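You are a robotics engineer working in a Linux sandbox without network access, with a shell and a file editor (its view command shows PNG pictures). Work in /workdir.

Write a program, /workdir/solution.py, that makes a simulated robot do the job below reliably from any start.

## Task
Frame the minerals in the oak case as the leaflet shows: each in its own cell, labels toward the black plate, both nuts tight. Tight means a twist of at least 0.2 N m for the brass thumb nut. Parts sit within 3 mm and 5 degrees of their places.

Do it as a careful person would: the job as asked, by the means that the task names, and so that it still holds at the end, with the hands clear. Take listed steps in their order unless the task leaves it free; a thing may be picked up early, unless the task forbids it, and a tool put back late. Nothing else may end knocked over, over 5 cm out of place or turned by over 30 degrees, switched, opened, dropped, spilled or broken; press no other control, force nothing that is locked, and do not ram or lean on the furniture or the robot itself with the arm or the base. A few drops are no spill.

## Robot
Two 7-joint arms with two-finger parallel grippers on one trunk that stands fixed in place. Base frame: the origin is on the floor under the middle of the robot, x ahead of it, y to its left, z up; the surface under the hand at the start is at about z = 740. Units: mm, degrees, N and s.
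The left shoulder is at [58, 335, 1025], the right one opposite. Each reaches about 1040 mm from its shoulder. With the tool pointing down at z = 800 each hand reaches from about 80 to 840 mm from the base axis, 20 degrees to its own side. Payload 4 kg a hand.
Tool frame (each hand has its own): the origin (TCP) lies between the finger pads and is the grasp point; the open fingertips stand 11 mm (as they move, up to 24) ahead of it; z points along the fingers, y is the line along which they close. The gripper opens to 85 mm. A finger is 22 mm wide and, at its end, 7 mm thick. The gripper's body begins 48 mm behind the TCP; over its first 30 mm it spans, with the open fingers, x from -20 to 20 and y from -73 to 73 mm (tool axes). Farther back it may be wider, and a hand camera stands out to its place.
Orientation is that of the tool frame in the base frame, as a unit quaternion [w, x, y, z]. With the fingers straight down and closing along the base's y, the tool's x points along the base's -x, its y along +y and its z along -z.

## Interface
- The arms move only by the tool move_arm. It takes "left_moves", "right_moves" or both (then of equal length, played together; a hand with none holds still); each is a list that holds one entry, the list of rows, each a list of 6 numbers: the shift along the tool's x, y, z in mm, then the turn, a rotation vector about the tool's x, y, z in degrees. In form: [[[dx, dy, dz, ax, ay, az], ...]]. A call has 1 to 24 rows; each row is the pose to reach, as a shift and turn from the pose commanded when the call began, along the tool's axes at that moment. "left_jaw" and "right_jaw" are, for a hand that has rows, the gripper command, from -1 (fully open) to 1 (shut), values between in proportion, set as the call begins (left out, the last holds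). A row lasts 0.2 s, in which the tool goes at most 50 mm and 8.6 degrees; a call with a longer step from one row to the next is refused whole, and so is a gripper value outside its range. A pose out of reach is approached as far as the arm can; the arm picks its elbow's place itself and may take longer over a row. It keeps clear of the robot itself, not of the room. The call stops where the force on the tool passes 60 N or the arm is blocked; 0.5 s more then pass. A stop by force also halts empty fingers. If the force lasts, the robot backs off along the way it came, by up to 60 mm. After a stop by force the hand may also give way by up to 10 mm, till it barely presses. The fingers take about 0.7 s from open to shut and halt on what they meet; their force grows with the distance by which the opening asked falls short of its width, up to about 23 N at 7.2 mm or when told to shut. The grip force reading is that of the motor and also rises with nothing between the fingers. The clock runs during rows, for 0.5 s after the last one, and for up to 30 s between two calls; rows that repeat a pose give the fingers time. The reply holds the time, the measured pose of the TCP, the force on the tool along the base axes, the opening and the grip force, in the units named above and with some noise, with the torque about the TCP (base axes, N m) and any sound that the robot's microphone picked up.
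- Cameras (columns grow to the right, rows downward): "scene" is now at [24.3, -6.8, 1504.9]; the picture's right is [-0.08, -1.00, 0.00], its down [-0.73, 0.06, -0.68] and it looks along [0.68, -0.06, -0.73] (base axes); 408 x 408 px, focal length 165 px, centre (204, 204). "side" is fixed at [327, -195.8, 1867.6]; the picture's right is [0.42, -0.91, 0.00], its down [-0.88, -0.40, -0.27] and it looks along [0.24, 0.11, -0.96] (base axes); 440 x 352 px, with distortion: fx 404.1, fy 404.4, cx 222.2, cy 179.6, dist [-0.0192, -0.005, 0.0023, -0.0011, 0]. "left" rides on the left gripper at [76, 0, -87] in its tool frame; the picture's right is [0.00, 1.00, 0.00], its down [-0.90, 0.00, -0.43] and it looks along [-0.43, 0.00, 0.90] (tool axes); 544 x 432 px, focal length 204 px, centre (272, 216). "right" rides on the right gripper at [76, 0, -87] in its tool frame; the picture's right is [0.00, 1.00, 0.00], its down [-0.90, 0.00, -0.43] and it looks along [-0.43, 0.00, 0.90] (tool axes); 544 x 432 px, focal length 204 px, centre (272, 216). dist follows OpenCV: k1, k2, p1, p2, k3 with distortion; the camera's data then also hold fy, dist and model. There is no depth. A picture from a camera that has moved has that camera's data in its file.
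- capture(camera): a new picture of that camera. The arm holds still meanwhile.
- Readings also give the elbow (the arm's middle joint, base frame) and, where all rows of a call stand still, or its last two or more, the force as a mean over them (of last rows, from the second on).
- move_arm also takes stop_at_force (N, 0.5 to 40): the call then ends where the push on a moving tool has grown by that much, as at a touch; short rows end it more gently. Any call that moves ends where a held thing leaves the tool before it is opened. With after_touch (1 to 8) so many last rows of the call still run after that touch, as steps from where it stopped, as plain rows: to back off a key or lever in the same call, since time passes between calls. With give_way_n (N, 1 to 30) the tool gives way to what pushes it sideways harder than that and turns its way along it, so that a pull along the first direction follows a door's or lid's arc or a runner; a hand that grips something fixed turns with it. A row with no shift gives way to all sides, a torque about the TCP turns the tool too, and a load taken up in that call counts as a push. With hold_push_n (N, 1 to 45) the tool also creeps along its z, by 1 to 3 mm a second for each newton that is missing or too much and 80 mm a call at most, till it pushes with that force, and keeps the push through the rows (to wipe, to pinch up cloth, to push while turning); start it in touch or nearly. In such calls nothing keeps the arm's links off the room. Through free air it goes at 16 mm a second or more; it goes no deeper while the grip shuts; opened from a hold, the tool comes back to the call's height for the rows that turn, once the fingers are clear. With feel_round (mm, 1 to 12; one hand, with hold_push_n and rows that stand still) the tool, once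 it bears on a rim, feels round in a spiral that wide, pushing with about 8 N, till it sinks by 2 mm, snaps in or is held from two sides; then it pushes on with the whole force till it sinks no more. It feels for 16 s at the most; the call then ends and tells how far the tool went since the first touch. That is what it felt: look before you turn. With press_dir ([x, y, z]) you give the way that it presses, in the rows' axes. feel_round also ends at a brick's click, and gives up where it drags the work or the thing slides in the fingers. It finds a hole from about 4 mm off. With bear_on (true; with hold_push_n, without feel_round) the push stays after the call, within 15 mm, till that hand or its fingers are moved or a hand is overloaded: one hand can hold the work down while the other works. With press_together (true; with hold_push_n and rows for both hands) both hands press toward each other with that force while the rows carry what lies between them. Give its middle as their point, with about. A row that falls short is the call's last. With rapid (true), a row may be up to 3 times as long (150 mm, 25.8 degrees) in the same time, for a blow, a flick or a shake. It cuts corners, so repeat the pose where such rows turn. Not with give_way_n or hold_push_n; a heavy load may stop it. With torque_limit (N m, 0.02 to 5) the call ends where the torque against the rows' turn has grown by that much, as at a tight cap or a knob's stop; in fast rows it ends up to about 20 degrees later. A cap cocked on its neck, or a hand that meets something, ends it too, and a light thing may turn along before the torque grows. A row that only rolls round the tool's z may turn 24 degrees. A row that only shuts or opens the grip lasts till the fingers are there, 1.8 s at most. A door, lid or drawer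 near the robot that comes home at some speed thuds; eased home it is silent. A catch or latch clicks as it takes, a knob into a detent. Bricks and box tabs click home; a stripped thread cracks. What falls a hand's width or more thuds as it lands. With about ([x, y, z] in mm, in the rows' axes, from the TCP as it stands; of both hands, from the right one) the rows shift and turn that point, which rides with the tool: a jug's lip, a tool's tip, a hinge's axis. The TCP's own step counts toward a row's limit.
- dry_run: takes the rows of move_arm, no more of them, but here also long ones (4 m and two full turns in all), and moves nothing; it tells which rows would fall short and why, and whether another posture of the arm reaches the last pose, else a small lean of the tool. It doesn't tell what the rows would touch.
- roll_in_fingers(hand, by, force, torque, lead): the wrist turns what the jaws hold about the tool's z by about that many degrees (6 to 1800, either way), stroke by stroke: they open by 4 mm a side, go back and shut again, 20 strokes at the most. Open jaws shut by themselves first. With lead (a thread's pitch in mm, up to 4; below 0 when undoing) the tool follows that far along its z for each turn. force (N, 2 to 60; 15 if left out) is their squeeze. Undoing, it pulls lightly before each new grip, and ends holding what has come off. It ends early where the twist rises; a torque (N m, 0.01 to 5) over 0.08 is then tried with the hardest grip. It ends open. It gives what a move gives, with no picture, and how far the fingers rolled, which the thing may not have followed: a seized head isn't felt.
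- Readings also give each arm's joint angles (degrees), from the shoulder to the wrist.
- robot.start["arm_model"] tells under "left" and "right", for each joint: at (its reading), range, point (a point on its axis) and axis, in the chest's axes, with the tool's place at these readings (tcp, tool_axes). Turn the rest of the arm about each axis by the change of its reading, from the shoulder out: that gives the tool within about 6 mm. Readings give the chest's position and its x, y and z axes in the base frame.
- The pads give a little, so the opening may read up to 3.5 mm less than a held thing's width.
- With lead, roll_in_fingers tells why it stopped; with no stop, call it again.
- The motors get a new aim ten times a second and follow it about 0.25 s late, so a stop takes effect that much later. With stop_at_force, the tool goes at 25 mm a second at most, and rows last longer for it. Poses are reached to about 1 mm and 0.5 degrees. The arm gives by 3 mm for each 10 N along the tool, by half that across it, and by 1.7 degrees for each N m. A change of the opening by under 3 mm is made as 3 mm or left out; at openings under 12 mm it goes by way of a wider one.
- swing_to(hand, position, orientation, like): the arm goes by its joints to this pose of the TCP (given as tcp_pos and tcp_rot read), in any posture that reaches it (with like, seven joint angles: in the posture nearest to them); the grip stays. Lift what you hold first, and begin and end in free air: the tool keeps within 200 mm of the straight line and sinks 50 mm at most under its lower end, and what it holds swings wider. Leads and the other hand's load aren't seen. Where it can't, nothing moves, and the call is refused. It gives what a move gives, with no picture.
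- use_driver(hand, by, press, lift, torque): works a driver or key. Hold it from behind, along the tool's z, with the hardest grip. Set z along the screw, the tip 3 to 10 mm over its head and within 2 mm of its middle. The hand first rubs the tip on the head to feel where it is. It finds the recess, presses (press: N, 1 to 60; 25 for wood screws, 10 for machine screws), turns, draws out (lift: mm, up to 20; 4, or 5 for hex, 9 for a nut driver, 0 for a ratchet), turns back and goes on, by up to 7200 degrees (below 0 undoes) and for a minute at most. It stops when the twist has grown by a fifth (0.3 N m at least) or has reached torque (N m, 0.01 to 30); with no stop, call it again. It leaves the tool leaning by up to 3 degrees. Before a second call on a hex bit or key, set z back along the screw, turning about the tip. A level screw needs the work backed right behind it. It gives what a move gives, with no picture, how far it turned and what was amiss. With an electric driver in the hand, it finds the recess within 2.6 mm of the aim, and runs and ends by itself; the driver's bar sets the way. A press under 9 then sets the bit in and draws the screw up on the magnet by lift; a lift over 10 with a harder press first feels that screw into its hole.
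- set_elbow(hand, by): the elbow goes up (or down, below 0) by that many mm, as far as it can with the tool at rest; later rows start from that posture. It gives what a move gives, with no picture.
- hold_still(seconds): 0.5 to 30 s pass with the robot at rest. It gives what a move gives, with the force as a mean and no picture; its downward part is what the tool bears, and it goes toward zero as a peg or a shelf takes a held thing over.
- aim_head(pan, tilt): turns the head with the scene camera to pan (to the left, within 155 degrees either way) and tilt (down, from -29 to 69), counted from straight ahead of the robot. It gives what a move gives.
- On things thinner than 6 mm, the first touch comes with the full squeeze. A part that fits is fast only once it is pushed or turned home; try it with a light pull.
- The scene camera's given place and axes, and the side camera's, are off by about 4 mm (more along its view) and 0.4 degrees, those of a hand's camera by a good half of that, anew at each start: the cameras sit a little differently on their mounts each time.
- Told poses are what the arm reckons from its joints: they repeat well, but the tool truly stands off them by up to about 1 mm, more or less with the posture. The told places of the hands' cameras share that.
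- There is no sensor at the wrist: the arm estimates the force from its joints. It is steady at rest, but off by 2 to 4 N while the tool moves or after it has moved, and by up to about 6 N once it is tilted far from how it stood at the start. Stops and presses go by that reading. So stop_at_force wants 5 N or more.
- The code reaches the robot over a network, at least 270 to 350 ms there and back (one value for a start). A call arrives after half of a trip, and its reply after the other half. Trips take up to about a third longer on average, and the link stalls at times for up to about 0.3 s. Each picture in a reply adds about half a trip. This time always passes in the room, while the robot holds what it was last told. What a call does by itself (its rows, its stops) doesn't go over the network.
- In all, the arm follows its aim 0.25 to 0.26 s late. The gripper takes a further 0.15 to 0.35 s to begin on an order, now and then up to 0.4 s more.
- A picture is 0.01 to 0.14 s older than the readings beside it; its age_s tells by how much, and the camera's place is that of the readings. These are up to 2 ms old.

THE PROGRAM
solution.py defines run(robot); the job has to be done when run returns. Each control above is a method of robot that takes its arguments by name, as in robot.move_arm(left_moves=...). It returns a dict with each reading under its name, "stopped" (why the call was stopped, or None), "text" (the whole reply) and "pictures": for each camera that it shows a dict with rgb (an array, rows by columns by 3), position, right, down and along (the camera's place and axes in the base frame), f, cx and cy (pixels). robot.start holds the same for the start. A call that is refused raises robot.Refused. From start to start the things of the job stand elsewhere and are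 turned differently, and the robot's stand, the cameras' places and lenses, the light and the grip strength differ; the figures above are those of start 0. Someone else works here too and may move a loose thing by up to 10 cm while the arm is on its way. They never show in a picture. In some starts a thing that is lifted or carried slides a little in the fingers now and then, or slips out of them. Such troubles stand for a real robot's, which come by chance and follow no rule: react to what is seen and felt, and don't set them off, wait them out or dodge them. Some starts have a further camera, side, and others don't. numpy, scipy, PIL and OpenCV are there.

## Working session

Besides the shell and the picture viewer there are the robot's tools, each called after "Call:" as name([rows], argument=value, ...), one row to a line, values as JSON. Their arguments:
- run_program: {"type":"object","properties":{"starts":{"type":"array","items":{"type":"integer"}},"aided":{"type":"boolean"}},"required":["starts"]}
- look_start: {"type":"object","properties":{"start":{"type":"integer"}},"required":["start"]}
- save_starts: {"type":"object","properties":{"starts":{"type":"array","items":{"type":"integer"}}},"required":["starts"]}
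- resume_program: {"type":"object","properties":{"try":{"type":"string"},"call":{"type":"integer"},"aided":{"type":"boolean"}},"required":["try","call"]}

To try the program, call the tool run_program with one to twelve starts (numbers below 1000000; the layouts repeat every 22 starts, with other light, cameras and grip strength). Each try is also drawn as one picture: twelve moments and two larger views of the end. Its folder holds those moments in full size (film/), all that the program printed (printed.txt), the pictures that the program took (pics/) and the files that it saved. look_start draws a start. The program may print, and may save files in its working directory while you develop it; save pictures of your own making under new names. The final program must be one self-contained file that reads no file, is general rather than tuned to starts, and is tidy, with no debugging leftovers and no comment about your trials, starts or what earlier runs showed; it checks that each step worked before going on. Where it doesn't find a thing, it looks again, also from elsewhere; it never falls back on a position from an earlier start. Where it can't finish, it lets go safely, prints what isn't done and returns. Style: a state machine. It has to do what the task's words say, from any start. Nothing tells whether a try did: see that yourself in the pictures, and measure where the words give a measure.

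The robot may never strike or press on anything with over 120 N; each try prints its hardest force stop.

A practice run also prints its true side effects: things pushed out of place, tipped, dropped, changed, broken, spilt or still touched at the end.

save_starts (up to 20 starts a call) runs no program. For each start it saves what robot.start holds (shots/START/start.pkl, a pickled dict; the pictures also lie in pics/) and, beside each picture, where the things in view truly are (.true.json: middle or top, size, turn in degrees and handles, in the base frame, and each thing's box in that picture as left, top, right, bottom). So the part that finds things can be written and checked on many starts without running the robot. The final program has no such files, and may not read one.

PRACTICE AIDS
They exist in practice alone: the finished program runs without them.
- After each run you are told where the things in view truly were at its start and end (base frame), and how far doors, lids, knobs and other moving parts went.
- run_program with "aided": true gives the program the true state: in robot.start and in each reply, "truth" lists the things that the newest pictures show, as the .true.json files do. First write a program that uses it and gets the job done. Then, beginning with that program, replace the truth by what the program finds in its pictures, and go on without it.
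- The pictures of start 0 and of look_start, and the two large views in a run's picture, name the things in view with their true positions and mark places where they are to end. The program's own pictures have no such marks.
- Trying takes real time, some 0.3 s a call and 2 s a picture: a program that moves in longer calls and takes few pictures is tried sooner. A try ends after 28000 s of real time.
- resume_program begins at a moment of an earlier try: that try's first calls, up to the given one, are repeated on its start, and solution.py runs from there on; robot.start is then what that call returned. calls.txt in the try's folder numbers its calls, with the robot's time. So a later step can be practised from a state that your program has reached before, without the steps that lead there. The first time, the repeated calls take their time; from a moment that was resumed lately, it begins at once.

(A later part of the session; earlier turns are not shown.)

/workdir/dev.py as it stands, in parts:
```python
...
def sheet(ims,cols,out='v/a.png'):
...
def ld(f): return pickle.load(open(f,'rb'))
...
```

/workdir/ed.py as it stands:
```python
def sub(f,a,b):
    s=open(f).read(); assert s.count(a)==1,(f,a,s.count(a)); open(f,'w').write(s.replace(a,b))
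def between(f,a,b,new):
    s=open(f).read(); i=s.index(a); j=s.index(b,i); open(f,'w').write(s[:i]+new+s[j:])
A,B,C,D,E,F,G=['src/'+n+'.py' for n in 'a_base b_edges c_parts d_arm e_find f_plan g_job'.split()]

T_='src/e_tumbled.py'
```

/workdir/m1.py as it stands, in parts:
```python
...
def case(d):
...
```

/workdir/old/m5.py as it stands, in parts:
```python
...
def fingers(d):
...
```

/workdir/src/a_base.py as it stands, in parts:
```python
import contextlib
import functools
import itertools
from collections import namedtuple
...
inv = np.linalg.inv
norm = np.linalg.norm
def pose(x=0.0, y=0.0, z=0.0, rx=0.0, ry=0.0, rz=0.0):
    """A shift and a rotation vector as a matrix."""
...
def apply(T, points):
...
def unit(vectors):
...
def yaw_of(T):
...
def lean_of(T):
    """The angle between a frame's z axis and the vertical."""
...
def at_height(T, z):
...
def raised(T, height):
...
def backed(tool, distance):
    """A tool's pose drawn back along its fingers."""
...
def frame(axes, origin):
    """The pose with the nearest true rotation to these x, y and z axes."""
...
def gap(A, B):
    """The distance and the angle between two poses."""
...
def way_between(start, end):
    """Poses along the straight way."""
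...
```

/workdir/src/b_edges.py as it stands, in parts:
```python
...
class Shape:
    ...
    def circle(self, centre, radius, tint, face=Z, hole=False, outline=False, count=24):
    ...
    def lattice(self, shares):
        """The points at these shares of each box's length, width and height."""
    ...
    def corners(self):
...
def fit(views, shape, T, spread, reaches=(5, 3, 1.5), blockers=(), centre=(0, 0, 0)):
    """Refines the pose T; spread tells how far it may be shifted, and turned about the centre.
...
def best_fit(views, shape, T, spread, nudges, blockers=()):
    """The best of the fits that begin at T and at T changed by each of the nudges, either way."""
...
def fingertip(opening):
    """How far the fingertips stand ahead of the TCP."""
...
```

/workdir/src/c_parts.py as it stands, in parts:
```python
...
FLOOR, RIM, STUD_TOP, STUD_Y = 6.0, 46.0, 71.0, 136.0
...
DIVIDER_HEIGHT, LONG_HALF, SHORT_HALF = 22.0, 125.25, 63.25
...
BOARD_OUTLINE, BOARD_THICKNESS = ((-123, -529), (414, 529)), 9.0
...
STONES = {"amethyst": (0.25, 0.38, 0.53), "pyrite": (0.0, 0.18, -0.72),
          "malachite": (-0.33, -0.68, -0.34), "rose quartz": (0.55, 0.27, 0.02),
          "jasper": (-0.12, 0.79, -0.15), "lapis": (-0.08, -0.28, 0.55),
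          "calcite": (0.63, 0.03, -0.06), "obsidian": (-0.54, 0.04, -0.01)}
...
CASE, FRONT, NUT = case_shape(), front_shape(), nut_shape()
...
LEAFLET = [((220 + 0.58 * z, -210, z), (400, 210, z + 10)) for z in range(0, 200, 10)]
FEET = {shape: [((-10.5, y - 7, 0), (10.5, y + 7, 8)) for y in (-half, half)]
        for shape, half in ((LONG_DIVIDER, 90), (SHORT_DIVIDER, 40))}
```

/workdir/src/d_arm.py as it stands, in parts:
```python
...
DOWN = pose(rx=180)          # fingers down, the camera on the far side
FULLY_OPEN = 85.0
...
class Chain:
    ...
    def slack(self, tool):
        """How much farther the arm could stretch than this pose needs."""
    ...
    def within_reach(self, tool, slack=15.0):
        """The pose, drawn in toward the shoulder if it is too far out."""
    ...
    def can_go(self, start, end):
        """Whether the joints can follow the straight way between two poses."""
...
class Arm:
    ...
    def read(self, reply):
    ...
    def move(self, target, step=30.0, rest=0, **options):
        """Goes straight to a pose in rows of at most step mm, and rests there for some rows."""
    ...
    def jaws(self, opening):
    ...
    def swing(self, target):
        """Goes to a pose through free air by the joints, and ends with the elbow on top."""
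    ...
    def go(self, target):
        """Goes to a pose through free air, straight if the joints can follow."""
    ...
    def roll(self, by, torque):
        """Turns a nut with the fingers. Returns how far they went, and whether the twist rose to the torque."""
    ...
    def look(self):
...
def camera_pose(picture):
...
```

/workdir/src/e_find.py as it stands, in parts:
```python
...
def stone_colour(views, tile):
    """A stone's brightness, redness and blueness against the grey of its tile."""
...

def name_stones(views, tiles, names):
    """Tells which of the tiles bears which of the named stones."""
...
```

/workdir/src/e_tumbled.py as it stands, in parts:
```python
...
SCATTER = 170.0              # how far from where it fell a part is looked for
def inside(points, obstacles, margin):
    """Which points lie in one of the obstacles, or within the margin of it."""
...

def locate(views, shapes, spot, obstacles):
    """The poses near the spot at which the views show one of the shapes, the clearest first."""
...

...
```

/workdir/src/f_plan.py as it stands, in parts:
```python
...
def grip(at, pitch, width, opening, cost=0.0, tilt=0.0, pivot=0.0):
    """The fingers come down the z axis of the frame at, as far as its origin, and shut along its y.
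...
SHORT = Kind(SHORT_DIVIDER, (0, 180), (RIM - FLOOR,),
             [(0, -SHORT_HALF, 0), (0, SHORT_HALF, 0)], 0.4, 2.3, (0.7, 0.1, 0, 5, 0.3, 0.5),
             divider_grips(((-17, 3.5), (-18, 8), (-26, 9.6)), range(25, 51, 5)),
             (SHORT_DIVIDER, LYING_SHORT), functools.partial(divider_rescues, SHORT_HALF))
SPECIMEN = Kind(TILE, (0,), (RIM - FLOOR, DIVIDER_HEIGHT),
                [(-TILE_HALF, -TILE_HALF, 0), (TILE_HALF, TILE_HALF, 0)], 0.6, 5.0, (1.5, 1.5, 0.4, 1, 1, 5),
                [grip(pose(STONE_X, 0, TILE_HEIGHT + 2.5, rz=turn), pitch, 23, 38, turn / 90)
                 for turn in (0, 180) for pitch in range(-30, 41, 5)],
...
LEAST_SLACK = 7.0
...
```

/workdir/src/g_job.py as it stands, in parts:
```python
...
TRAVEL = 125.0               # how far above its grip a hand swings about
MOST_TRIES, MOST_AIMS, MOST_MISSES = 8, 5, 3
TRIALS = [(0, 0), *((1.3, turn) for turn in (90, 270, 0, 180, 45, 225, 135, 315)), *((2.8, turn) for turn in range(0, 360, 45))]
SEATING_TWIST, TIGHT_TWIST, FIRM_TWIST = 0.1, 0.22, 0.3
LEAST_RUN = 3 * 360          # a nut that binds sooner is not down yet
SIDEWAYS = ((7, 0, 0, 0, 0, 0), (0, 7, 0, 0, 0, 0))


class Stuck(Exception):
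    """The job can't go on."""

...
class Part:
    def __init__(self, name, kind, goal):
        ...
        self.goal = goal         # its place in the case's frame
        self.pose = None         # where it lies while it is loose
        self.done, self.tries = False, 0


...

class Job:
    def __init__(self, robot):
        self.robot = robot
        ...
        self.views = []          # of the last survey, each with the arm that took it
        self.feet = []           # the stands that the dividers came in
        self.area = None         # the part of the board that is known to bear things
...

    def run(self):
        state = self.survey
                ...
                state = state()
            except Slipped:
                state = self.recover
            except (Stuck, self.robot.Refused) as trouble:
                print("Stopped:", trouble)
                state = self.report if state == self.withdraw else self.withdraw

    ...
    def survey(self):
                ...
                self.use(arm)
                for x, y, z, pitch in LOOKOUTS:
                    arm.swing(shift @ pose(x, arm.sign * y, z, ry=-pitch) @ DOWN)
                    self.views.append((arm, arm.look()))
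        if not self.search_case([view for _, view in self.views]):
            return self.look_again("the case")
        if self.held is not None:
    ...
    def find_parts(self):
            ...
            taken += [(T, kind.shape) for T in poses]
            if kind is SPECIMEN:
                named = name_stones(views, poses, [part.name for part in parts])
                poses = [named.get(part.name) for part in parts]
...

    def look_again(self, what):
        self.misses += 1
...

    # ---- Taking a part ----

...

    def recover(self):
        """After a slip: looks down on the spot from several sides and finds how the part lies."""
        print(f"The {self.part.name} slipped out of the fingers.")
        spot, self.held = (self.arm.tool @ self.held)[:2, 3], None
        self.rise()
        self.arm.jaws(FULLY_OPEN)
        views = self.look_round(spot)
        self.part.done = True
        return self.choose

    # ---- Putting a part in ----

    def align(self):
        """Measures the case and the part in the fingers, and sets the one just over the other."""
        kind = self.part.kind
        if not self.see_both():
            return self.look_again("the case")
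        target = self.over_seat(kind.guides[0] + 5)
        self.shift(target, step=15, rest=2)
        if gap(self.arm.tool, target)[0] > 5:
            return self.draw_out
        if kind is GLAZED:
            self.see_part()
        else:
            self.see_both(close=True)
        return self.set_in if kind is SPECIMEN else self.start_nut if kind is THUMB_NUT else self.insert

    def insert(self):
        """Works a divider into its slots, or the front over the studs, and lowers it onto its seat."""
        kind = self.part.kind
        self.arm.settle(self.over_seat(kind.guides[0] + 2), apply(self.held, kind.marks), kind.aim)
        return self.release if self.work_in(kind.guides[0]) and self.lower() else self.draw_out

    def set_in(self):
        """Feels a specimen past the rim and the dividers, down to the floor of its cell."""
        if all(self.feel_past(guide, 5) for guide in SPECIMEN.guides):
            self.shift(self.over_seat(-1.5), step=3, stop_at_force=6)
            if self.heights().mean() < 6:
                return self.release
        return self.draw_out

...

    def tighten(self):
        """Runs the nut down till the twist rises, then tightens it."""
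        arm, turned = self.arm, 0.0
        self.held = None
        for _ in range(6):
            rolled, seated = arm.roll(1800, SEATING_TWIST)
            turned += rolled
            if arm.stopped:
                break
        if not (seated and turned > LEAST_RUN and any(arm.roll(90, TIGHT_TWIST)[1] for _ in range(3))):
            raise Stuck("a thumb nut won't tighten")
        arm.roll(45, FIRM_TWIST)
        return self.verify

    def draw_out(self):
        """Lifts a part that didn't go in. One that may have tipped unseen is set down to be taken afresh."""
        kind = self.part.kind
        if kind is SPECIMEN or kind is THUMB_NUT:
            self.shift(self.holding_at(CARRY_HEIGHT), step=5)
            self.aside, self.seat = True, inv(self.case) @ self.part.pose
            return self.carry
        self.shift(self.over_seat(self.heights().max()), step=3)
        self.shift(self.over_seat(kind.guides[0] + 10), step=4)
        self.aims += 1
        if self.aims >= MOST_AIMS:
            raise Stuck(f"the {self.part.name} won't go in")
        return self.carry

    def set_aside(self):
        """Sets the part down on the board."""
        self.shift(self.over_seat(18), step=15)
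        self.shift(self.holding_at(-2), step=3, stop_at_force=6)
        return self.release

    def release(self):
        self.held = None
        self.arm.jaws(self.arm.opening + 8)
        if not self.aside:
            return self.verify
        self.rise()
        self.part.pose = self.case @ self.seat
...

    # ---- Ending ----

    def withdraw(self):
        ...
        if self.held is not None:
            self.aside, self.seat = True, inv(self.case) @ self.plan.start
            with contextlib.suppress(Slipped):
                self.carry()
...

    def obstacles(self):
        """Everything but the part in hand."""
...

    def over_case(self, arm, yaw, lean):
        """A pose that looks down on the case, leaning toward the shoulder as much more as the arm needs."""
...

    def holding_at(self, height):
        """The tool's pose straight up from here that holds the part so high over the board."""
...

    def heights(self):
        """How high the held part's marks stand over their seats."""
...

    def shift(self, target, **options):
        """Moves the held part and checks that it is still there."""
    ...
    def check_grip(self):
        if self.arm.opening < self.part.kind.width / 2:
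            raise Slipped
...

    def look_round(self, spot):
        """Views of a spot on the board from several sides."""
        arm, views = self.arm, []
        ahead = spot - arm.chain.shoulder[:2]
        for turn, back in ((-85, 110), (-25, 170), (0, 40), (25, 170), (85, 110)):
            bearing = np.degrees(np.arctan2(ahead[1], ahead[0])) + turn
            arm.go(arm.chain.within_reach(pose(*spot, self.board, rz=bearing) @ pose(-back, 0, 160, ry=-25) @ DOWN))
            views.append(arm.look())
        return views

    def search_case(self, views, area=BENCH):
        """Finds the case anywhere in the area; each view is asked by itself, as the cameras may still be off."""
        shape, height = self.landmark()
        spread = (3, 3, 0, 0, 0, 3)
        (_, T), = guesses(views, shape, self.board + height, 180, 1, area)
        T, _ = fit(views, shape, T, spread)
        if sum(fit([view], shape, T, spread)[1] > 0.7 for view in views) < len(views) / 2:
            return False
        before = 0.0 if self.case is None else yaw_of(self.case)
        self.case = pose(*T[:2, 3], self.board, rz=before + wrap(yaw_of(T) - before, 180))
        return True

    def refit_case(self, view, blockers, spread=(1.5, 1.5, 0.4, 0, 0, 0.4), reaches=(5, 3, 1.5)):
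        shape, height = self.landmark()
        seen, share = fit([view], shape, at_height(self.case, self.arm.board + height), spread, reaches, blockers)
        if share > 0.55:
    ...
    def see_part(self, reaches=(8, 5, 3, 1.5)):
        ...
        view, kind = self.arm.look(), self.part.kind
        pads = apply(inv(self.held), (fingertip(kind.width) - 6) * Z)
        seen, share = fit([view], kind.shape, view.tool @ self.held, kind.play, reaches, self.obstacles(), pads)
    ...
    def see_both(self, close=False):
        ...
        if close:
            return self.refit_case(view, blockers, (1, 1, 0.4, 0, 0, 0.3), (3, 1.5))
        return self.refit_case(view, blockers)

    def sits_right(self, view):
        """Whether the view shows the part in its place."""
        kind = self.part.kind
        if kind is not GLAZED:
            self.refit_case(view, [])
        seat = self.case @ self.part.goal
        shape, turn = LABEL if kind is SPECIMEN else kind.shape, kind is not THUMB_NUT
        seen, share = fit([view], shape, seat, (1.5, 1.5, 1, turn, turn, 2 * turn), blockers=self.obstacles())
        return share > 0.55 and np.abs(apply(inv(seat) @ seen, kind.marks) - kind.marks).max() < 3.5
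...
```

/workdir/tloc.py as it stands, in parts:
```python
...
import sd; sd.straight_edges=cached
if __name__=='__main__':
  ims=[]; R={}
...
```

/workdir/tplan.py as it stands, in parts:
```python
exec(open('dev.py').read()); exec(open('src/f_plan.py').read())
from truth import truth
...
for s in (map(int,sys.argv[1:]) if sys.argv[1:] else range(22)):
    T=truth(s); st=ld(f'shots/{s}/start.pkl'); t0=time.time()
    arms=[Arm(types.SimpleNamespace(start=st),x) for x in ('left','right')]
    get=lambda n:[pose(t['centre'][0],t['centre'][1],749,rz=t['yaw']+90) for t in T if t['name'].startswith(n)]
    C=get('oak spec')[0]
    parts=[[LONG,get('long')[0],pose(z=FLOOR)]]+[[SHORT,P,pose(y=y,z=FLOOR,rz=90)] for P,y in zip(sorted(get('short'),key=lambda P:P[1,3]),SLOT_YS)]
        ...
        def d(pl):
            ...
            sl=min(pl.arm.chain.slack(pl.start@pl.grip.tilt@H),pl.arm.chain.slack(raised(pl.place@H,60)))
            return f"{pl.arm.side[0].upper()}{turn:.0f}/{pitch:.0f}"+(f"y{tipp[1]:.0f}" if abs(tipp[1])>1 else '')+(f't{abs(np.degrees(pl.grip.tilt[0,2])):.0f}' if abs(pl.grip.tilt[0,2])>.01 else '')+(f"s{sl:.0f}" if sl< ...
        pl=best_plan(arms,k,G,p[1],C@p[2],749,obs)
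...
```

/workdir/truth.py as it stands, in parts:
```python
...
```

```bash
cd /workdir; python - <<'E'
from ed import *
sub(G,'''MOST_TRIES, MOST_AIMS, MOST_MISSES = 8, 5, 3
''','''MOST_TRIES, MOST_AIMS, MOST_MISSES = 16, 3, 3
''')
sub(G,'''SIDEWAYS = ((7, 0, 0, 0, 0, 0), (0, 7, 0, 0, 0, 0))
''','''SIDEWAYS = ((7, 0, 0, 0, 0, 0), (0, 7, 0, 0, 0, 0))

# Where a part is taken: into the case, to another spot of the board, to the board after a fall, or to the other hand.
Errand = enum.Enum("Errand", "FIT ASIDE RESCUE PASS")
''')
sub(A,'import contextlib\n','import contextlib\nimport enum\n')
sub(G,'''        self.pose = None         # where it lies while it is loose
        self.done, self.tries = False, 0
''','''        self.pose = None         # where it was last, while it is loose
        self.seen, self.done, self.tries = False, False, 0
''')
between(G,'''        self.feet = []  ''','''    def run(self)''','''        self.bench = None        # the board's frame: where the case stood at first
        self.fixtures = []       # the leaflet, and the stands that the dividers came in
        self.part = self.plan = self.errand = self.arm = None
        self.seat = None         # where the part in hand goes, in the case's frame
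        self.held = None         # its pose in the tool frame
        self.aims = 0
        self.lost_at = []        # the poses at which the part was lost or looked for in vain since it was last held
        self.bad_picks = []      # the tool's poses at which a grasp has failed

''')
sub(G,'''            except Slipped:
                state = self.recover
''','''            except Slipped:
                print(f"The {self.part.name} slipped out of the fingers.")
                self.part.pose, self.held = self.arm.tool @ self.held, None
                state = self.recover
''')
sub(G,'''        if not self.search_case([view for _, view in self.views]):
''','''        if not self.lost_at and not self.search_case([view for _, view in self.views]):
''')
between(G,'''            if kind is SPECIMEN:
                named''','''    def look_again''','''            poses = [T for T in poses if not self.was_lost_at(T)]
            poses.sort(key=lambda T: (inv(self.case) @ T)[int(kind is SHORT), 3])
            for part, T in zip(parts, identify(parts, poses, views)):
                part.seen = T is not None
                part.pose = T if part.seen else part.pose
        if self.bench is None:
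            self.bench = at_height(self.case, self.board)
            self.fixtures = [(self.bench, LEAFLET), *((T, FEET[shape]) for T, shape in taken if shape in FEET)]
        return self.choose

''')
between(G,'''    # ---- Taking a part ----''','''    # ---- Putting a part in ----''','''    def recover(self):
        """Takes the hand away from where the part should have been, to look for it anew."""
        self.lost_at.append(self.part.pose)
        self.rise()
        return self.survey

    def seek(self):
        """Looks closely, from several sides, where the part was last, and finds how it lies."""
        part = self.part
        for last in self.lost_at[:1] + self.lost_at[1:][-1:] or [part.pose]:
            spot = last[:2, 3] + LOOKOUT_SHIFTS[self.misses][:2]
            views = self.look_round(spot)
            if gap(last, self.case @ part.goal)[0] < SCATTER and self.sits_right(views):
                return self.tick_off
            found = self.find_fallen(views, spot)
            if found and norm(found[0][:2, 3] - spot) > 50:
                spot = found[0][:2, 3]
                found = self.find_fallen(self.look_round(spot), spot) or found
            if found:
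                part.pose, part.seen = found[0], True
                return self.choose
        return self.look_again("the " + part.name)

    # ---- Taking a part ----

    def choose(self):
        """Picks the next part, where it goes, and the hand and grip for that."""
        part = self.part = next((part for part in self.parts if not part.done), None)
        if part is None:
            return self.withdraw
        if not part.seen:
            return self.look_again("the " + part.name) if part.pose is None else self.seek
        part.tries += 1
        if part.tries > MOST_TRIES:
            raise Stuck(f"the {part.name} won't go in")
        self.case = at_height(self.case, self.board)
        errand, plan = next((option for option in self.errands() if option[1]), (None, None))
        if plan is None:
            raise Stuck(f"no hand can bring the {part.name} to its place")
        self.take_on(errand, plan)
        self.use(plan.arm)
        return self.approach if errand in (Errand.FIT, Errand.ASIDE) else self.approach_fallen

    def approach(self):
        """Looks at the part from above, and again from just over it."""
        arm, part, kind = self.arm, self.part, self.part.kind
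        turn = inv(part.pose) @ self.plan.start
        others = self.obstacles()
        arm.swing(arm.chain.within_reach(raised(self.plan.pick, TRAVEL)))
        arm.jaws(self.plan.grip.opening)
        yaw = 3 * (kind is not THUMB_NUT)
        seen, share = best_fit([arm.look()], kind.shape, at_height(part.pose, arm.board), (3, 3, 0, 0, 0, yaw), SIDEWAYS, others)
        if share < 0.6:
            return self.recover
        self.plan = self.plan._replace(start=seen @ turn)
        arm.move(arm.chain.within_reach(raised(self.plan.pick, 40), LEAST_SLACK / 2), rest=2)
        seen, share = fit([arm.look()], kind.shape, seen, (1, 1, 0, 0, 0, yaw / 4), (3, 1.5), others)
        if share < 0.5:
            return self.recover
        part.pose, self.plan = seen, self.plan._replace(start=seen @ turn)
        return self.grasp

    def approach_fallen(self):
        self.plan = self.plan._replace(start=raised(self.plan.start, self.arm.board - self.board))
        self.stand_off(self.plan)
        return self.grasp

    def grasp(self):
        """Goes down on the part and shuts the fingers."""
        arm, plan = self.arm, self.plan
        if not self.take_hold(plan, 0.5 + plan.grip.width / 3):
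            return self.recover
        missed = (inv(arm.tool) @ plan.pick)[:3, 3]
        self.held = pose(missed[0], 0, missed[2]) @ inv(plan.grip.hand)
        self.lost_at, self.aims, self.misses = [], 0, 0
        return self.lift

    def lift(self):
        """Lifts the part clear. A dark tile is measured first, while the bare board is behind it."""
        if self.part.kind is SPECIMEN and self.errand is Errand.FIT:
            self.see_part((4, 2, 1.5))
        self.shift(raised(self.arm.tool, 25), step=5)
        return self.carry

    def carry(self):
        """Takes the part over everything to where the camera sees its place past it."""
        self.use(self.plan.arm)
        arm, reach = self.arm, self.arm.chain.within_reach
        if self.sag(arm.tool) > 0:
            self.shift(reach(raised(arm.tool, self.sag(arm.tool)), LEAST_SLACK / 2), step=15)
        target = self.over_seat(self.part.kind.guides[0] + 45 if self.errand is Errand.FIT else 0)
        target = reach(raised(target, max(0, self.sag(target))), LEAST_SLACK)
        headroom = max(0, *map(self.sag, way_between(arm.tool, target)))
        if not arm.chain.can_go(arm.tool, target):
            headroom += 50 + (self.errand not in (Errand.FIT, Errand.ASIDE)) * np.abs(self.load()).max() / 2
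        if headroom > 8:
            self.shift(reach(raised(arm.tool, headroom)))
            arm.go(reach(raised(target, headroom)))
            self.check_grip()
        self.shift(target, step=25, rest=2)
        return {Errand.FIT: self.align, Errand.PASS: self.hand_over}.get(self.errand, self.set_aside)

    def hand_over(self):
        """The other hand takes a divider, which is held upright by its edges, by its faces."""
        giver, taker = sorted(self.arms, key=lambda arm: arm is not self.arm)
        in_the_way = (giver.tool, hand_boxes(self.plan.grip.opening) + [[-8], [8]])
        plan = self.plan_rescue([taker], giver.tool @ self.held, [in_the_way])
        if plan:
            self.stand_off(plan)
        if plan and self.take_hold(plan, DIVIDER_HEIGHT):
            giver.jaws(giver.opening + 14)
            taker.jaws(0)
            giver.move(backed(giver.tool, 2 * STAND_OFF), step=15)
            self.arm, self.held = taker, inv(plan.grip.hand)
            self.take_on(Errand.RESCUE, plan)
            self.check_grip()
        else:
            self.take_on(Errand.RESCUE, self.plan_back())
        return self.carry

''')
sub(G,'''        target = self.over_seat(kind.guides[0] + 5)
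        self.shift(target, step=15, rest=2)
''','''        target = self.over_seat(kind.guides[0] + 5)
        self.shift(target, step=15, rest=2, stop_at_force=15)
''')
between(G,'''    def tighten(self)''','''    # ---- Ending ----''','''    def tighten(self):
        """Runs the nut down till the twist rises, then tightens it."""
        arm, turned = self.arm, 0.0
        self.held = None
        for _ in range(6):
            rolled, seated = arm.roll(1800, SEATING_TWIST)
            turned += rolled
            if arm.stopped:
                break
        if not (seated and turned > LEAST_RUN and any(arm.roll(90, TIGHT_TWIST)[1] for _ in range(3))):
            return self.unscrew
        arm.roll(45, FIRM_TWIST)
        return self.verify

    def unscrew(self):
        """Takes a nut that didn't run down off its stud again."""
        arm = self.arm
        for _ in range(6):
            arm.roll(-1800, 2 * FIRM_TWIST)
            if arm.stopped:
                break
        if arm.opening > self.plan.grip.width + 4 and "twist" in (arm.stopped or ""):
            raise Stuck("a thumb nut has seized")
        self.held = inv(self.plan.grip.hand)
        arm.jaws(0)
        return self.draw_out

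    def draw_out(self):
        """Lifts a part that didn't go in. One that may have shifted unseen is set down to be taken afresh."""
        kind = self.part.kind
        self.aims += 1
        if kind is SPECIMEN or kind is THUMB_NUT:
            self.shift(raised(self.arm.tool, self.sag(self.arm.tool) + 5), step=5)
        else:
            self.shift(self.over_seat(self.heights().max()), step=3)
            self.shift(self.over_seat(kind.guides[0] + 10), step=4)
        if kind is SPECIMEN or kind is THUMB_NUT or self.aims >= MOST_AIMS:
            self.take_on(Errand.ASIDE, self.plan_back())
        return self.carry

    def set_aside(self):
        """Sets the part down on the board."""
        for _ in range(2):
            self.shift(self.over_seat(-2), step=4, stop_at_force=6)
            if self.arm.tool[2, 3] < self.over_seat(3)[2, 3]:
                break
        return self.release

    def release(self):
        arm, part = self.arm, self.part
        self.held = None
        arm.jaws(arm.opening + 8)
        if self.errand is Errand.FIT:
            return self.verify
        arm.jaws(self.plan.grip.opening + 6)
        arm.move(backed(arm.tool, STAND_OFF), step=6)
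        self.rise()
        part.pose = self.plan.place
        return self.survey if self.errand is Errand.RESCUE else self.choose

    def verify(self):
        """Checks from above that the part sits in its place."""
        arm = self.arm
        self.rise()
        for shift in (0, -30):
            arm.move(pose(shift) @ arm.tool, rest=2)
            if self.sits_right([arm.look()]):
                return self.tick_off
        self.part.pose = self.case @ self.part.goal
        return self.recover

    def tick_off(self):
        self.part.done = True
        self.lost_at, self.bad_picks, self.misses = [], [], 0
        return self.choose

''')
sub(G,'''            self.aside, self.seat = True, inv(self.case) @ self.plan.start
            with''','''            self.take_on(Errand.ASIDE, self.plan_back())
            with''')
between(G,'''    def obstacles(self)''','''    def over_case''','''    def other_parts(self):
        return [(self.case @ part.goal if part.done else part.pose, part.kind.shape.boxes)
                for part in self.parts if part is not self.part and part.pose is not None]

    def obstacles(self):
        """Everything but the part in hand."""
        return [(self.case, CASE.boxes), *self.fixtures, *self.other_parts()]

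    def was_lost_at(self, T):
        return any(gap(T, other)[0] < 5 for other in self.lost_at)

    def errands(self):
        """What may be done with the part, the best first, each with its plan or None."""
        part, start = self.part, self.part.pose
        if lean_of(start) < 6 and abs(start[2, 3] - self.board) < 2.5 and not self.was_lost_at(start):
            part.pose = pose(*start[:2, 3], self.board, rz=yaw_of(start))
            yield Errand.FIT, self.plan_to_case(part.pose)
            yield Errand.ASIDE, self.plan_aside()
        if part.kind is THUMB_NUT and is_on_thread(inv(self.case) @ start):
            raise Stuck("a thumb nut isn't down on the front")
        plan = self.plan_rescue(self.arms, start)
        yield Errand.PASS if plan and holds_edgewise(plan.grip) else Errand.RESCUE, plan

    def take_on(self, errand, plan):
        self.errand, self.plan = errand, plan
        self.seat = inv(at_height(self.case, self.board)) @ plan.place
        self.case = at_height(self.case, plan.arm.board)

    def plan_to_case(self, start):
        kind = self.part.kind
        grips = kind.grips[:1] if kind is THUMB_NUT else kind.grips
        return best_plan(self.arms, kind, grips, start, self.case @ self.part.goal, self.board, self.obstacles())

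    def plan_aside(self):
        """The best way to a free spot from which the part can be taken to the case."""
        kind, obstacles, options = self.part.kind, self.obstacles(), []
        for place in free_places(kind.shape, [0], self.bench, obstacles, 25 if kind is THUMB_NUT else 14):
            second = self.plan_to_case(place)
            first = second and best_plan(self.arms, kind, kind.grips, self.part.pose, place, self.board, obstacles)
            if first:
                detour = gap(first.start, place)[0] + gap(place, second.place)[0]
                options.append(first._replace(cost=first.cost + second.cost + detour / 200))
        return next(iter(easiest_first(options)), None)

    def plan_rescue(self, arms, start, in_the_way=()):
        """A way to take a part that lies any way up to the board, or else to the other hand."""
        kind, obstacles = self.part.kind, self.obstacles()
        picks = (plan for plan in rescue_picks(arms, kind, start, self.bench, [*obstacles, *in_the_way])
                 if all(max(gap(plan.pick, bad)) > 12 for bad in self.bad_picks))
        plans = (to_meeting(plan, self.board) if holds_edgewise(plan.grip) else to_free_place(plan, kind, self.bench, obstacles)
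                 for plan in itertools.islice(picks, 30))
        return next(filter(None, plans), None)

    def plan_back(self):
        """A way to set the held part down: on a free spot, or where it was taken."""
        plan = self.plan
        free = not holds_edgewise(plan.grip) and to_free_place(plan, self.part.kind, self.bench, self.obstacles())
        return free or plan._replace(place=plan.start @ plan.grip.tilt)

''')
between(G,'''    def holding_at(self''','''    def heights''','''    def load(self):
        """The held part's corners in the tool frame."""
        return apply(self.held, self.part.kind.shape.corners())

    def sag(self, tool):
        """How much higher the tool has to be for the hand and the held part to pass over everything."""
        return self.board + CARRY_HEIGHT - apply(tool, np.r_[self.load(), hand_points(self.plan.grip.width)])[:, 2].min()

''')
sub(G,'''    def shift(self, target''','''    def stand_off(self, plan):
        """Brings the hand from above to where it points at the part."""
        arm, start = plan.arm, backed(plan.pick, STAND_OFF)
        arm.swing(arm.chain.within_reach(at_height(start, max(start[2, 3] + 40, self.board + TRAVEL + 50))))
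        arm.jaws(plan.grip.opening)
        arm.move(start, step=15, rest=2)

    def take_hold(self, plan, excess):
        """Goes in and shuts the fingers. Unless they find the part's width, or up to that much more, it lets go and draws back."""
        arm, width, start = plan.arm, plan.grip.width, plan.arm.tool
        arm.move(plan.pick, step=8, rest=1, stop_at_force=10)
        if gap(arm.tool, plan.pick)[0] < 4.5:
            arm.jaws(0)
            if -0.5 - width / 3 < arm.opening - width < excess:
                return True
            arm.jaws(plan.grip.opening)
        self.bad_picks.append(plan.pick)
        arm.move(start, step=8)
        return False

    def shift(self, target''')
sub(G,'self.part.kind.width / 2','self.plan.grip.width / 2')
sub(G,'fingertip(kind.width)','fingertip(self.plan.grip.width)')
between(G,'''    def look_round(self''','''    def search_case''','''    def look_round(self, spot):
        """Views of a spot on the board from several sides, by the nearer hand."""
        self.use(min(self.arms, key=lambda arm: norm(spot - arm.chain.shoulder[:2])))
        arm, views = self.arm, []
        ahead = spot - arm.chain.shoulder[:2]
        arm.jaws(FULLY_OPEN)
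        for turn, back in ((-85, 110), (-25, 170), (0, 40), (25, 170), (85, 110)):
            bearing = np.degrees(np.arctan2(ahead[1], ahead[0])) + turn
            arm.go(arm.chain.within_reach(pose(*spot, self.board, rz=bearing) @ pose(-back, 0, 160, ry=-25) @ DOWN))
            views.append(arm.look())
        return views

    def find_fallen(self, views, spot):
        """The poses at which the views show the part near the spot, the clearest first."""
        found = locate(views, self.part.kind.tumbled, np.r_[spot, self.arm.board], self.obstacles())
        return [raised(stood_up(T) if shape in FEET else T, self.board - self.arm.board) for _, share, T, shape in found
                if share > 0.62 - 0.04 * self.misses
                and inside(apply(T, shape.lattice((0.2, 0.5, 0.8))), self.other_parts(), 5).mean() < 0.6]

''')
sub(G,'''    def refit_case(self, view, ''','''    def refit_case(self, views, ''')
sub(G,'''fit([view], shape, at_height(self.case''','''fit(views, shape, at_height(self.case''')
sub(G,'''            return self.refit_case(view, blockers, (1''','''            return self.refit_case([view], blockers, (1''')
sub(G,'''        return self.refit_case(view, blockers)''','''        return self.refit_case([view], blockers)''')
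sub(G,'''    def sits_right(self, view):
        """Whether the view shows''','''    def sits_right(self, views):
        """Whether the views show''')
sub(G,'''self.refit_case(view, [])''','''self.refit_case(views, [])''')
sub(G,'''fit([view], shape, seat,''','''fit(views, shape, seat,''')
sub(G,'''                for x, y, z, pitch in LOOKOUTS:
''','''                if arm.opening < FULLY_OPEN - 5:
                    arm.jaws(FULLY_OPEN)
                for x, y, z, pitch in LOOKOUTS:
''')
sub(G,'''class Job:
''','''def identify(parts, poses, views):
    """Gives each part of one kind its pose, or None: by where it was last, and by its stone or else its turn."""
    if parts[0].kind is SPECIMEN:
        unlike = unlike_stones(views, poses, [part.name for part in parts])
    else:
        unlike = 0.01 * np.subtract.outer(range(len(poses)), range(len(parts)))
    stayed = np.reshape([part.pose is not None and gap(part.pose, T)[0] < 25 for T in poses for part in parts], unlike.shape)
    found = {j: poses[i] for i, j in zip(*linear_sum_assignment(unlike ** 2 - 0.1 * stayed)) if unlike[i, j] < 0.6}
    return [found.get(j) for j in range(len(parts))]


def is_on_thread(nut):
    """Whether a nut, given in the case's frame, is screwed onto a stud."""
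    x, y, z = nut[:3, 3]
    return np.hypot(x, abs(y) - STUD_Y) < 5 and z < STUD_TOP - 6


class Job:
''')
s=open(E).read(); s=s[:s.index('def name_stones')]+'''def unlike_stones(views, tiles, names):
    """How far the colour of each tile's stone lies from that of each of the named stones."""
    colours = np.array([stone_colour(views, tile) for tile in tiles]).reshape(-1, 1, 3)
    return norm((colours - [STONES[name] for name in names]) * (0.4, 1, 1), axis=2)


'''; open(E,'w').write(s)
sub(T_,'''def locate(''','''def stood_up(divider):
    """A divider's pose turned upright about its top, which alone doesn't show how it leans."""
    along = divider[:3, 1]
    across = unit(np.cross(along, Z))
    return frame([across, along, np.cross(across, along)], apply(divider, DIVIDER_HEIGHT * Z)) @ pose(z=-DIVIDER_HEIGHT)


def locate(''')
E
cat > tjob.py <<'E'
"""offline Job from truth"""
exec(open('dev.py').read())
for _f in ('f_plan.py','g_job.py'): exec(compile(open('src/'+_f).read(),_f,'exec'))
from truth import truth
import sys,time,types
def mkjob(s,done=0):
    T=truth(s); j=Job(types.SimpleNamespace(start=ld(f'shots/{s}/start.pkl')))
    get=lambda n:[pose(t['centre'][0],t['centre'][1],749,rz=t['yaw']+90) for t in T if t['name'].startswith(n)]
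    j.case=j.bench=get('oak spec')[0]
    P=get('long')+sorted(get('short'),key=lambda P:P[1,3])+[get(n.split()[0])[0] for n in STONES]+get('glazed')+sorted(get('brass'),key=lambda P:P[0,3])
    for i,(p,Q) in enumerate(zip(j.parts,P)): p.pose,p.seen,p.done=Q,True,i<done
    j.fixtures=[(j.bench,LEAFLET)]+[(p.pose,FEET[p.kind.shape]) for p in j.parts[:4]]
    for a in j.arms: a.board=749
    return j
def d(j,pl):
    C=j.case; H=pl.grip.hand; tipp=apply(H,(0,0,fingertip(pl.grip.width)))
    pitch=np.degrees(np.arcsin(H[2,0])); turn=yaw_of(pl.place@H)-yaw_of(C)
    sl=min(pl.arm.chain.slack(pl.pick),pl.arm.chain.slack(raised(pl.put,60)))
    return f"{pl.arm.side[0].upper()}{turn:.0f}/{pitch:.0f}"+(f"y{tipp[1]:.0f}" if abs(tipp[1])>1 else '')+(f't{abs(np.degrees(pl.grip.tilt[0,2])):.0f}' if abs(pl.grip.tilt[0,2])>.01 else '')+(f"s{sl:.0f}" if sl<30 else '')
def first(j): return next((o for o in j.errands() if o[1]),(None,None))
if __name__=='__main__':
  for s in (eval(sys.argv[1]) if sys.argv[1:] else range(22)):
    j=mkjob(s); out=[]; t0=time.time()
    for p in j.parts:
        j.part=p
        for k in range(3):
            e,pl=first(j)
            if pl is None: out.append('NONE'); break
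            if e is Errand.FIT: out.append(d(j,pl)); break
            out.append(f'[{e.name} {d(j,pl)} {apply(inv(j.case),pl.place[:3,3])[:2].round().astype(int)}]'); p.pose=pl.place
        p.done=True
    print(s,' '.join(out).replace('-0','0'),round(time.time()-t0,1),flush=True)
E
export OMP_NUM_THREADS=1; (python tjob.py "range(0,22,2)" >/tmp/a.txt 2>&1 & python tjob.py "range(1,22,2)" > /tmp/b.txt 2>&1; wait); sort -n /tmp/a.txt /tmp/b.txt
```

```text
0 R90/15 R0/25y-17 R0/25y-17 L0/25y-17 L0/0 R0/0 L0/10 [ASIDE L0/0 [-63 206]] R0/0 L0/0 L0/0 L0/0 L0/10 R90/20 R0/0 R0/0 31.6
1 R90/15 R0/25y-17 R0/25y-17 L0/25y-17 L0/0 L0/0 L0/0 L0/5 L0/0 L0/0 L0/0 L0/0 R90/20 R0/0 R0/0 0.2
2 L-90/20 L0/40y-18t7s9 L0/35y-17s10 L0/25y-17s17 L0/0 L0/0 L0/0 L0/5 L0/0 L0/0 L0/0 L0/0 R90/20 [ASIDE R0/0 [ -78 -199]] L-45/0 R0/0 11.1
3 R90/15 R0/25y-17s30 L0/30y-17 L0/25y-17 L0/0 L0/0 L0/0 L0/10 L0/0 L0/0 L0/0 L0/0 R90/20 R0/0 R0/0 0.2
4 R90/15 R0/25y-17 R0/25y-17 L0/25y-17 L0/0 R0/0 L0/10 R0/10s24 L0/0 L0/0 R0/0 R0/10 R90/20 R0/0 R0/0 0.2
5 R90/15 R0/25y-17 R0/25y-17 L0/25y-17 L0/0 L0/0 L0/0 L0/10 L0/0 L0/0 L0/0 L0/0 R90/20 R0/0 R0/0 0.2
6 R90/15 R0/25y-17 R0/25y-17 L0/25y-17s16 L0/0 R0/0 L0/10 [ASIDE L0/0 [-63 191]] R0/0 L0/0 L0/0 L0/0 L0/10 R90/20 R0/0 R0/0 28.7
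7 R90/15 R0/25y-17 L0/30y-17 L0/25y-17 L0/0 R0/0 L0/0 L0/10 L0/0 L0/0 L0/0 L0/5 R90/20 R0/0 R0/0 0.2
8 R90/15 R0/25y-17 R0/25y-17 R0/35y-17t4s11 L0/0 L0/0 L0/10 L0/10 L0/0 L0/10 L0/0 L0/0 R90/20 [ASIDE R0/0 [ -78 -199]] L-45/0 R0/0 8.1
9 R90/20 R0/25y-17s17 R0/35y-17s12 L0/25y-17t4s15 L0/0 L0/0 L0/10 L0/10s18 L0/0 L0/0 L0/0 L0/5 R90/20 R0/0s16 R0/0 0.2
10 L-90/15 L0/35y-17s9 L0/25y-17 L0/25y-17 L0/0 L0/0 L0/0 L0/0 L0/0 L0/0 L0/0 L0/0 R90/20 [ASIDE R0/0 [ -78 -199]] L-45/0 R0/0 12.8
11 R90/15 R0/25y-17s13 L0/30y-17 L0/25y-17 L0/0 R0/0 L0/5 L0/10s24 L0/0 L0/0 L0/0 L0/5 R90/20 R0/0 R0/0 0.2
12 R90/15 R0/25y-17 R0/25y-17 L0/25y-17s13 L0/0 R0/0 L0/5 L0/10s24 L0/0 L0/0 L0/0 L0/5 R90/20 R0/0 R0/0 0.2
13 R90/15 R0/25y-17s27 R0/25y-17 R0/35y-17s19 L0/10 R0/0 L0/25 [ASIDE L0/0 [-63 206]] R0/0 L0/0 L0/10 R0/5 R0/20 R90/20 R0/0 R0/0 17.1
14 R90/15 R0/25y-17s23 R0/25y-17s20 L0/25y-17 L0/0 R0/0 L0/10 L0/10s15 L0/0 L0/0 L0/0 L0/10 R90/20 R0/0 R0/0 0.2
15 R90/15 R0/25y-17 R0/25y-17 L0/25y-17 L0/0 L0/0 L0/0 L0/10 L0/0 L0/0 L0/0 L0/0 R90/20 R0/0 R0/0 0.2
16 R90/15 R0/25y-17 R0/25y-17 R0/35y-17s22 L0/0 L0/0 L0/5 L0/10 L0/0 L0/5 L0/0 L0/0 R90/20 R0/0s27 R0/0 0.2
17 R90/15 R0/25y-17s24 R0/25y-17s26 L0/30y-17s11 L0/0 R0/0 L0/15 [ASIDE L0/0 [-63 206]] R0/0 L0/0 L0/0 L0/5 L0/15 R90/20 R0/0 R0/0 25.2
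18 R90/15 R0/25y-17 R0/25y-17 R0/25y-17 L0/0 R0/0 L0/5 L0/10 L0/0 L0/0 L0/0 L0/5 R90/20 R0/0 R0/0 0.2
19 R90/15 R0/25y-17s23 R0/25y-17 L0/30y-17s24 L0/0 R0/0 L0/20 R0/10s18 L0/0 L0/0 R0/0 R0/15 R90/20 R0/0 R0/0 0.2
20 L-90/15 R0/25y-17s15 L0/25y-17 L0/25y-17 L0/0 L0/0 L0/0 L0/0 L0/0 L0/0 L0/0 L0/0 R90/20 R0/0s12 R0/0 0.2
21 R90/15 R0/25y-17 R0/25y-17 R0/35y-17s11 L0/0 R0/0 L0/15 [ASIDE L0/0 [-63 191]] R0/0 L0/0 L0/5 L0/5 L0/15 R90/20 R0/0 R0/0 23.5
```

```bash
cd /workdir; ls /tmp/ok*.pkl | wc -l; cat > t.py <<'E'
from tjob import *
ims=[]
for s in range(0,22,2):
    j=mkjob(s); p=j.robot.start['pictures']['scene']; cam=camera_pose(p); im=cv2.resize(np.array(p['rgb'],np.uint8),None,fx=2,fy=2,interpolation=cv2.INTER_CUBIC)
    (x0,y0),(x1,y1)=BOARD_OUTLINE
    for q in apply(inv(cam)@j.case,[(x0,y0,0),(x1,y0,0),(x1,y1,0),(x0,y1,0),(220,210,0),(220,-210,0)]):
        cv2.circle(im,tuple(int(v) for v in 2*(np.array([p['cx'],p['cy']])+p['f']*q[:2]/q[2])),3,(255,0,0),1)
    ims.append(im[280:560,150:670])
sheet(ims,3)
E
python t.py
```

```text
52
```

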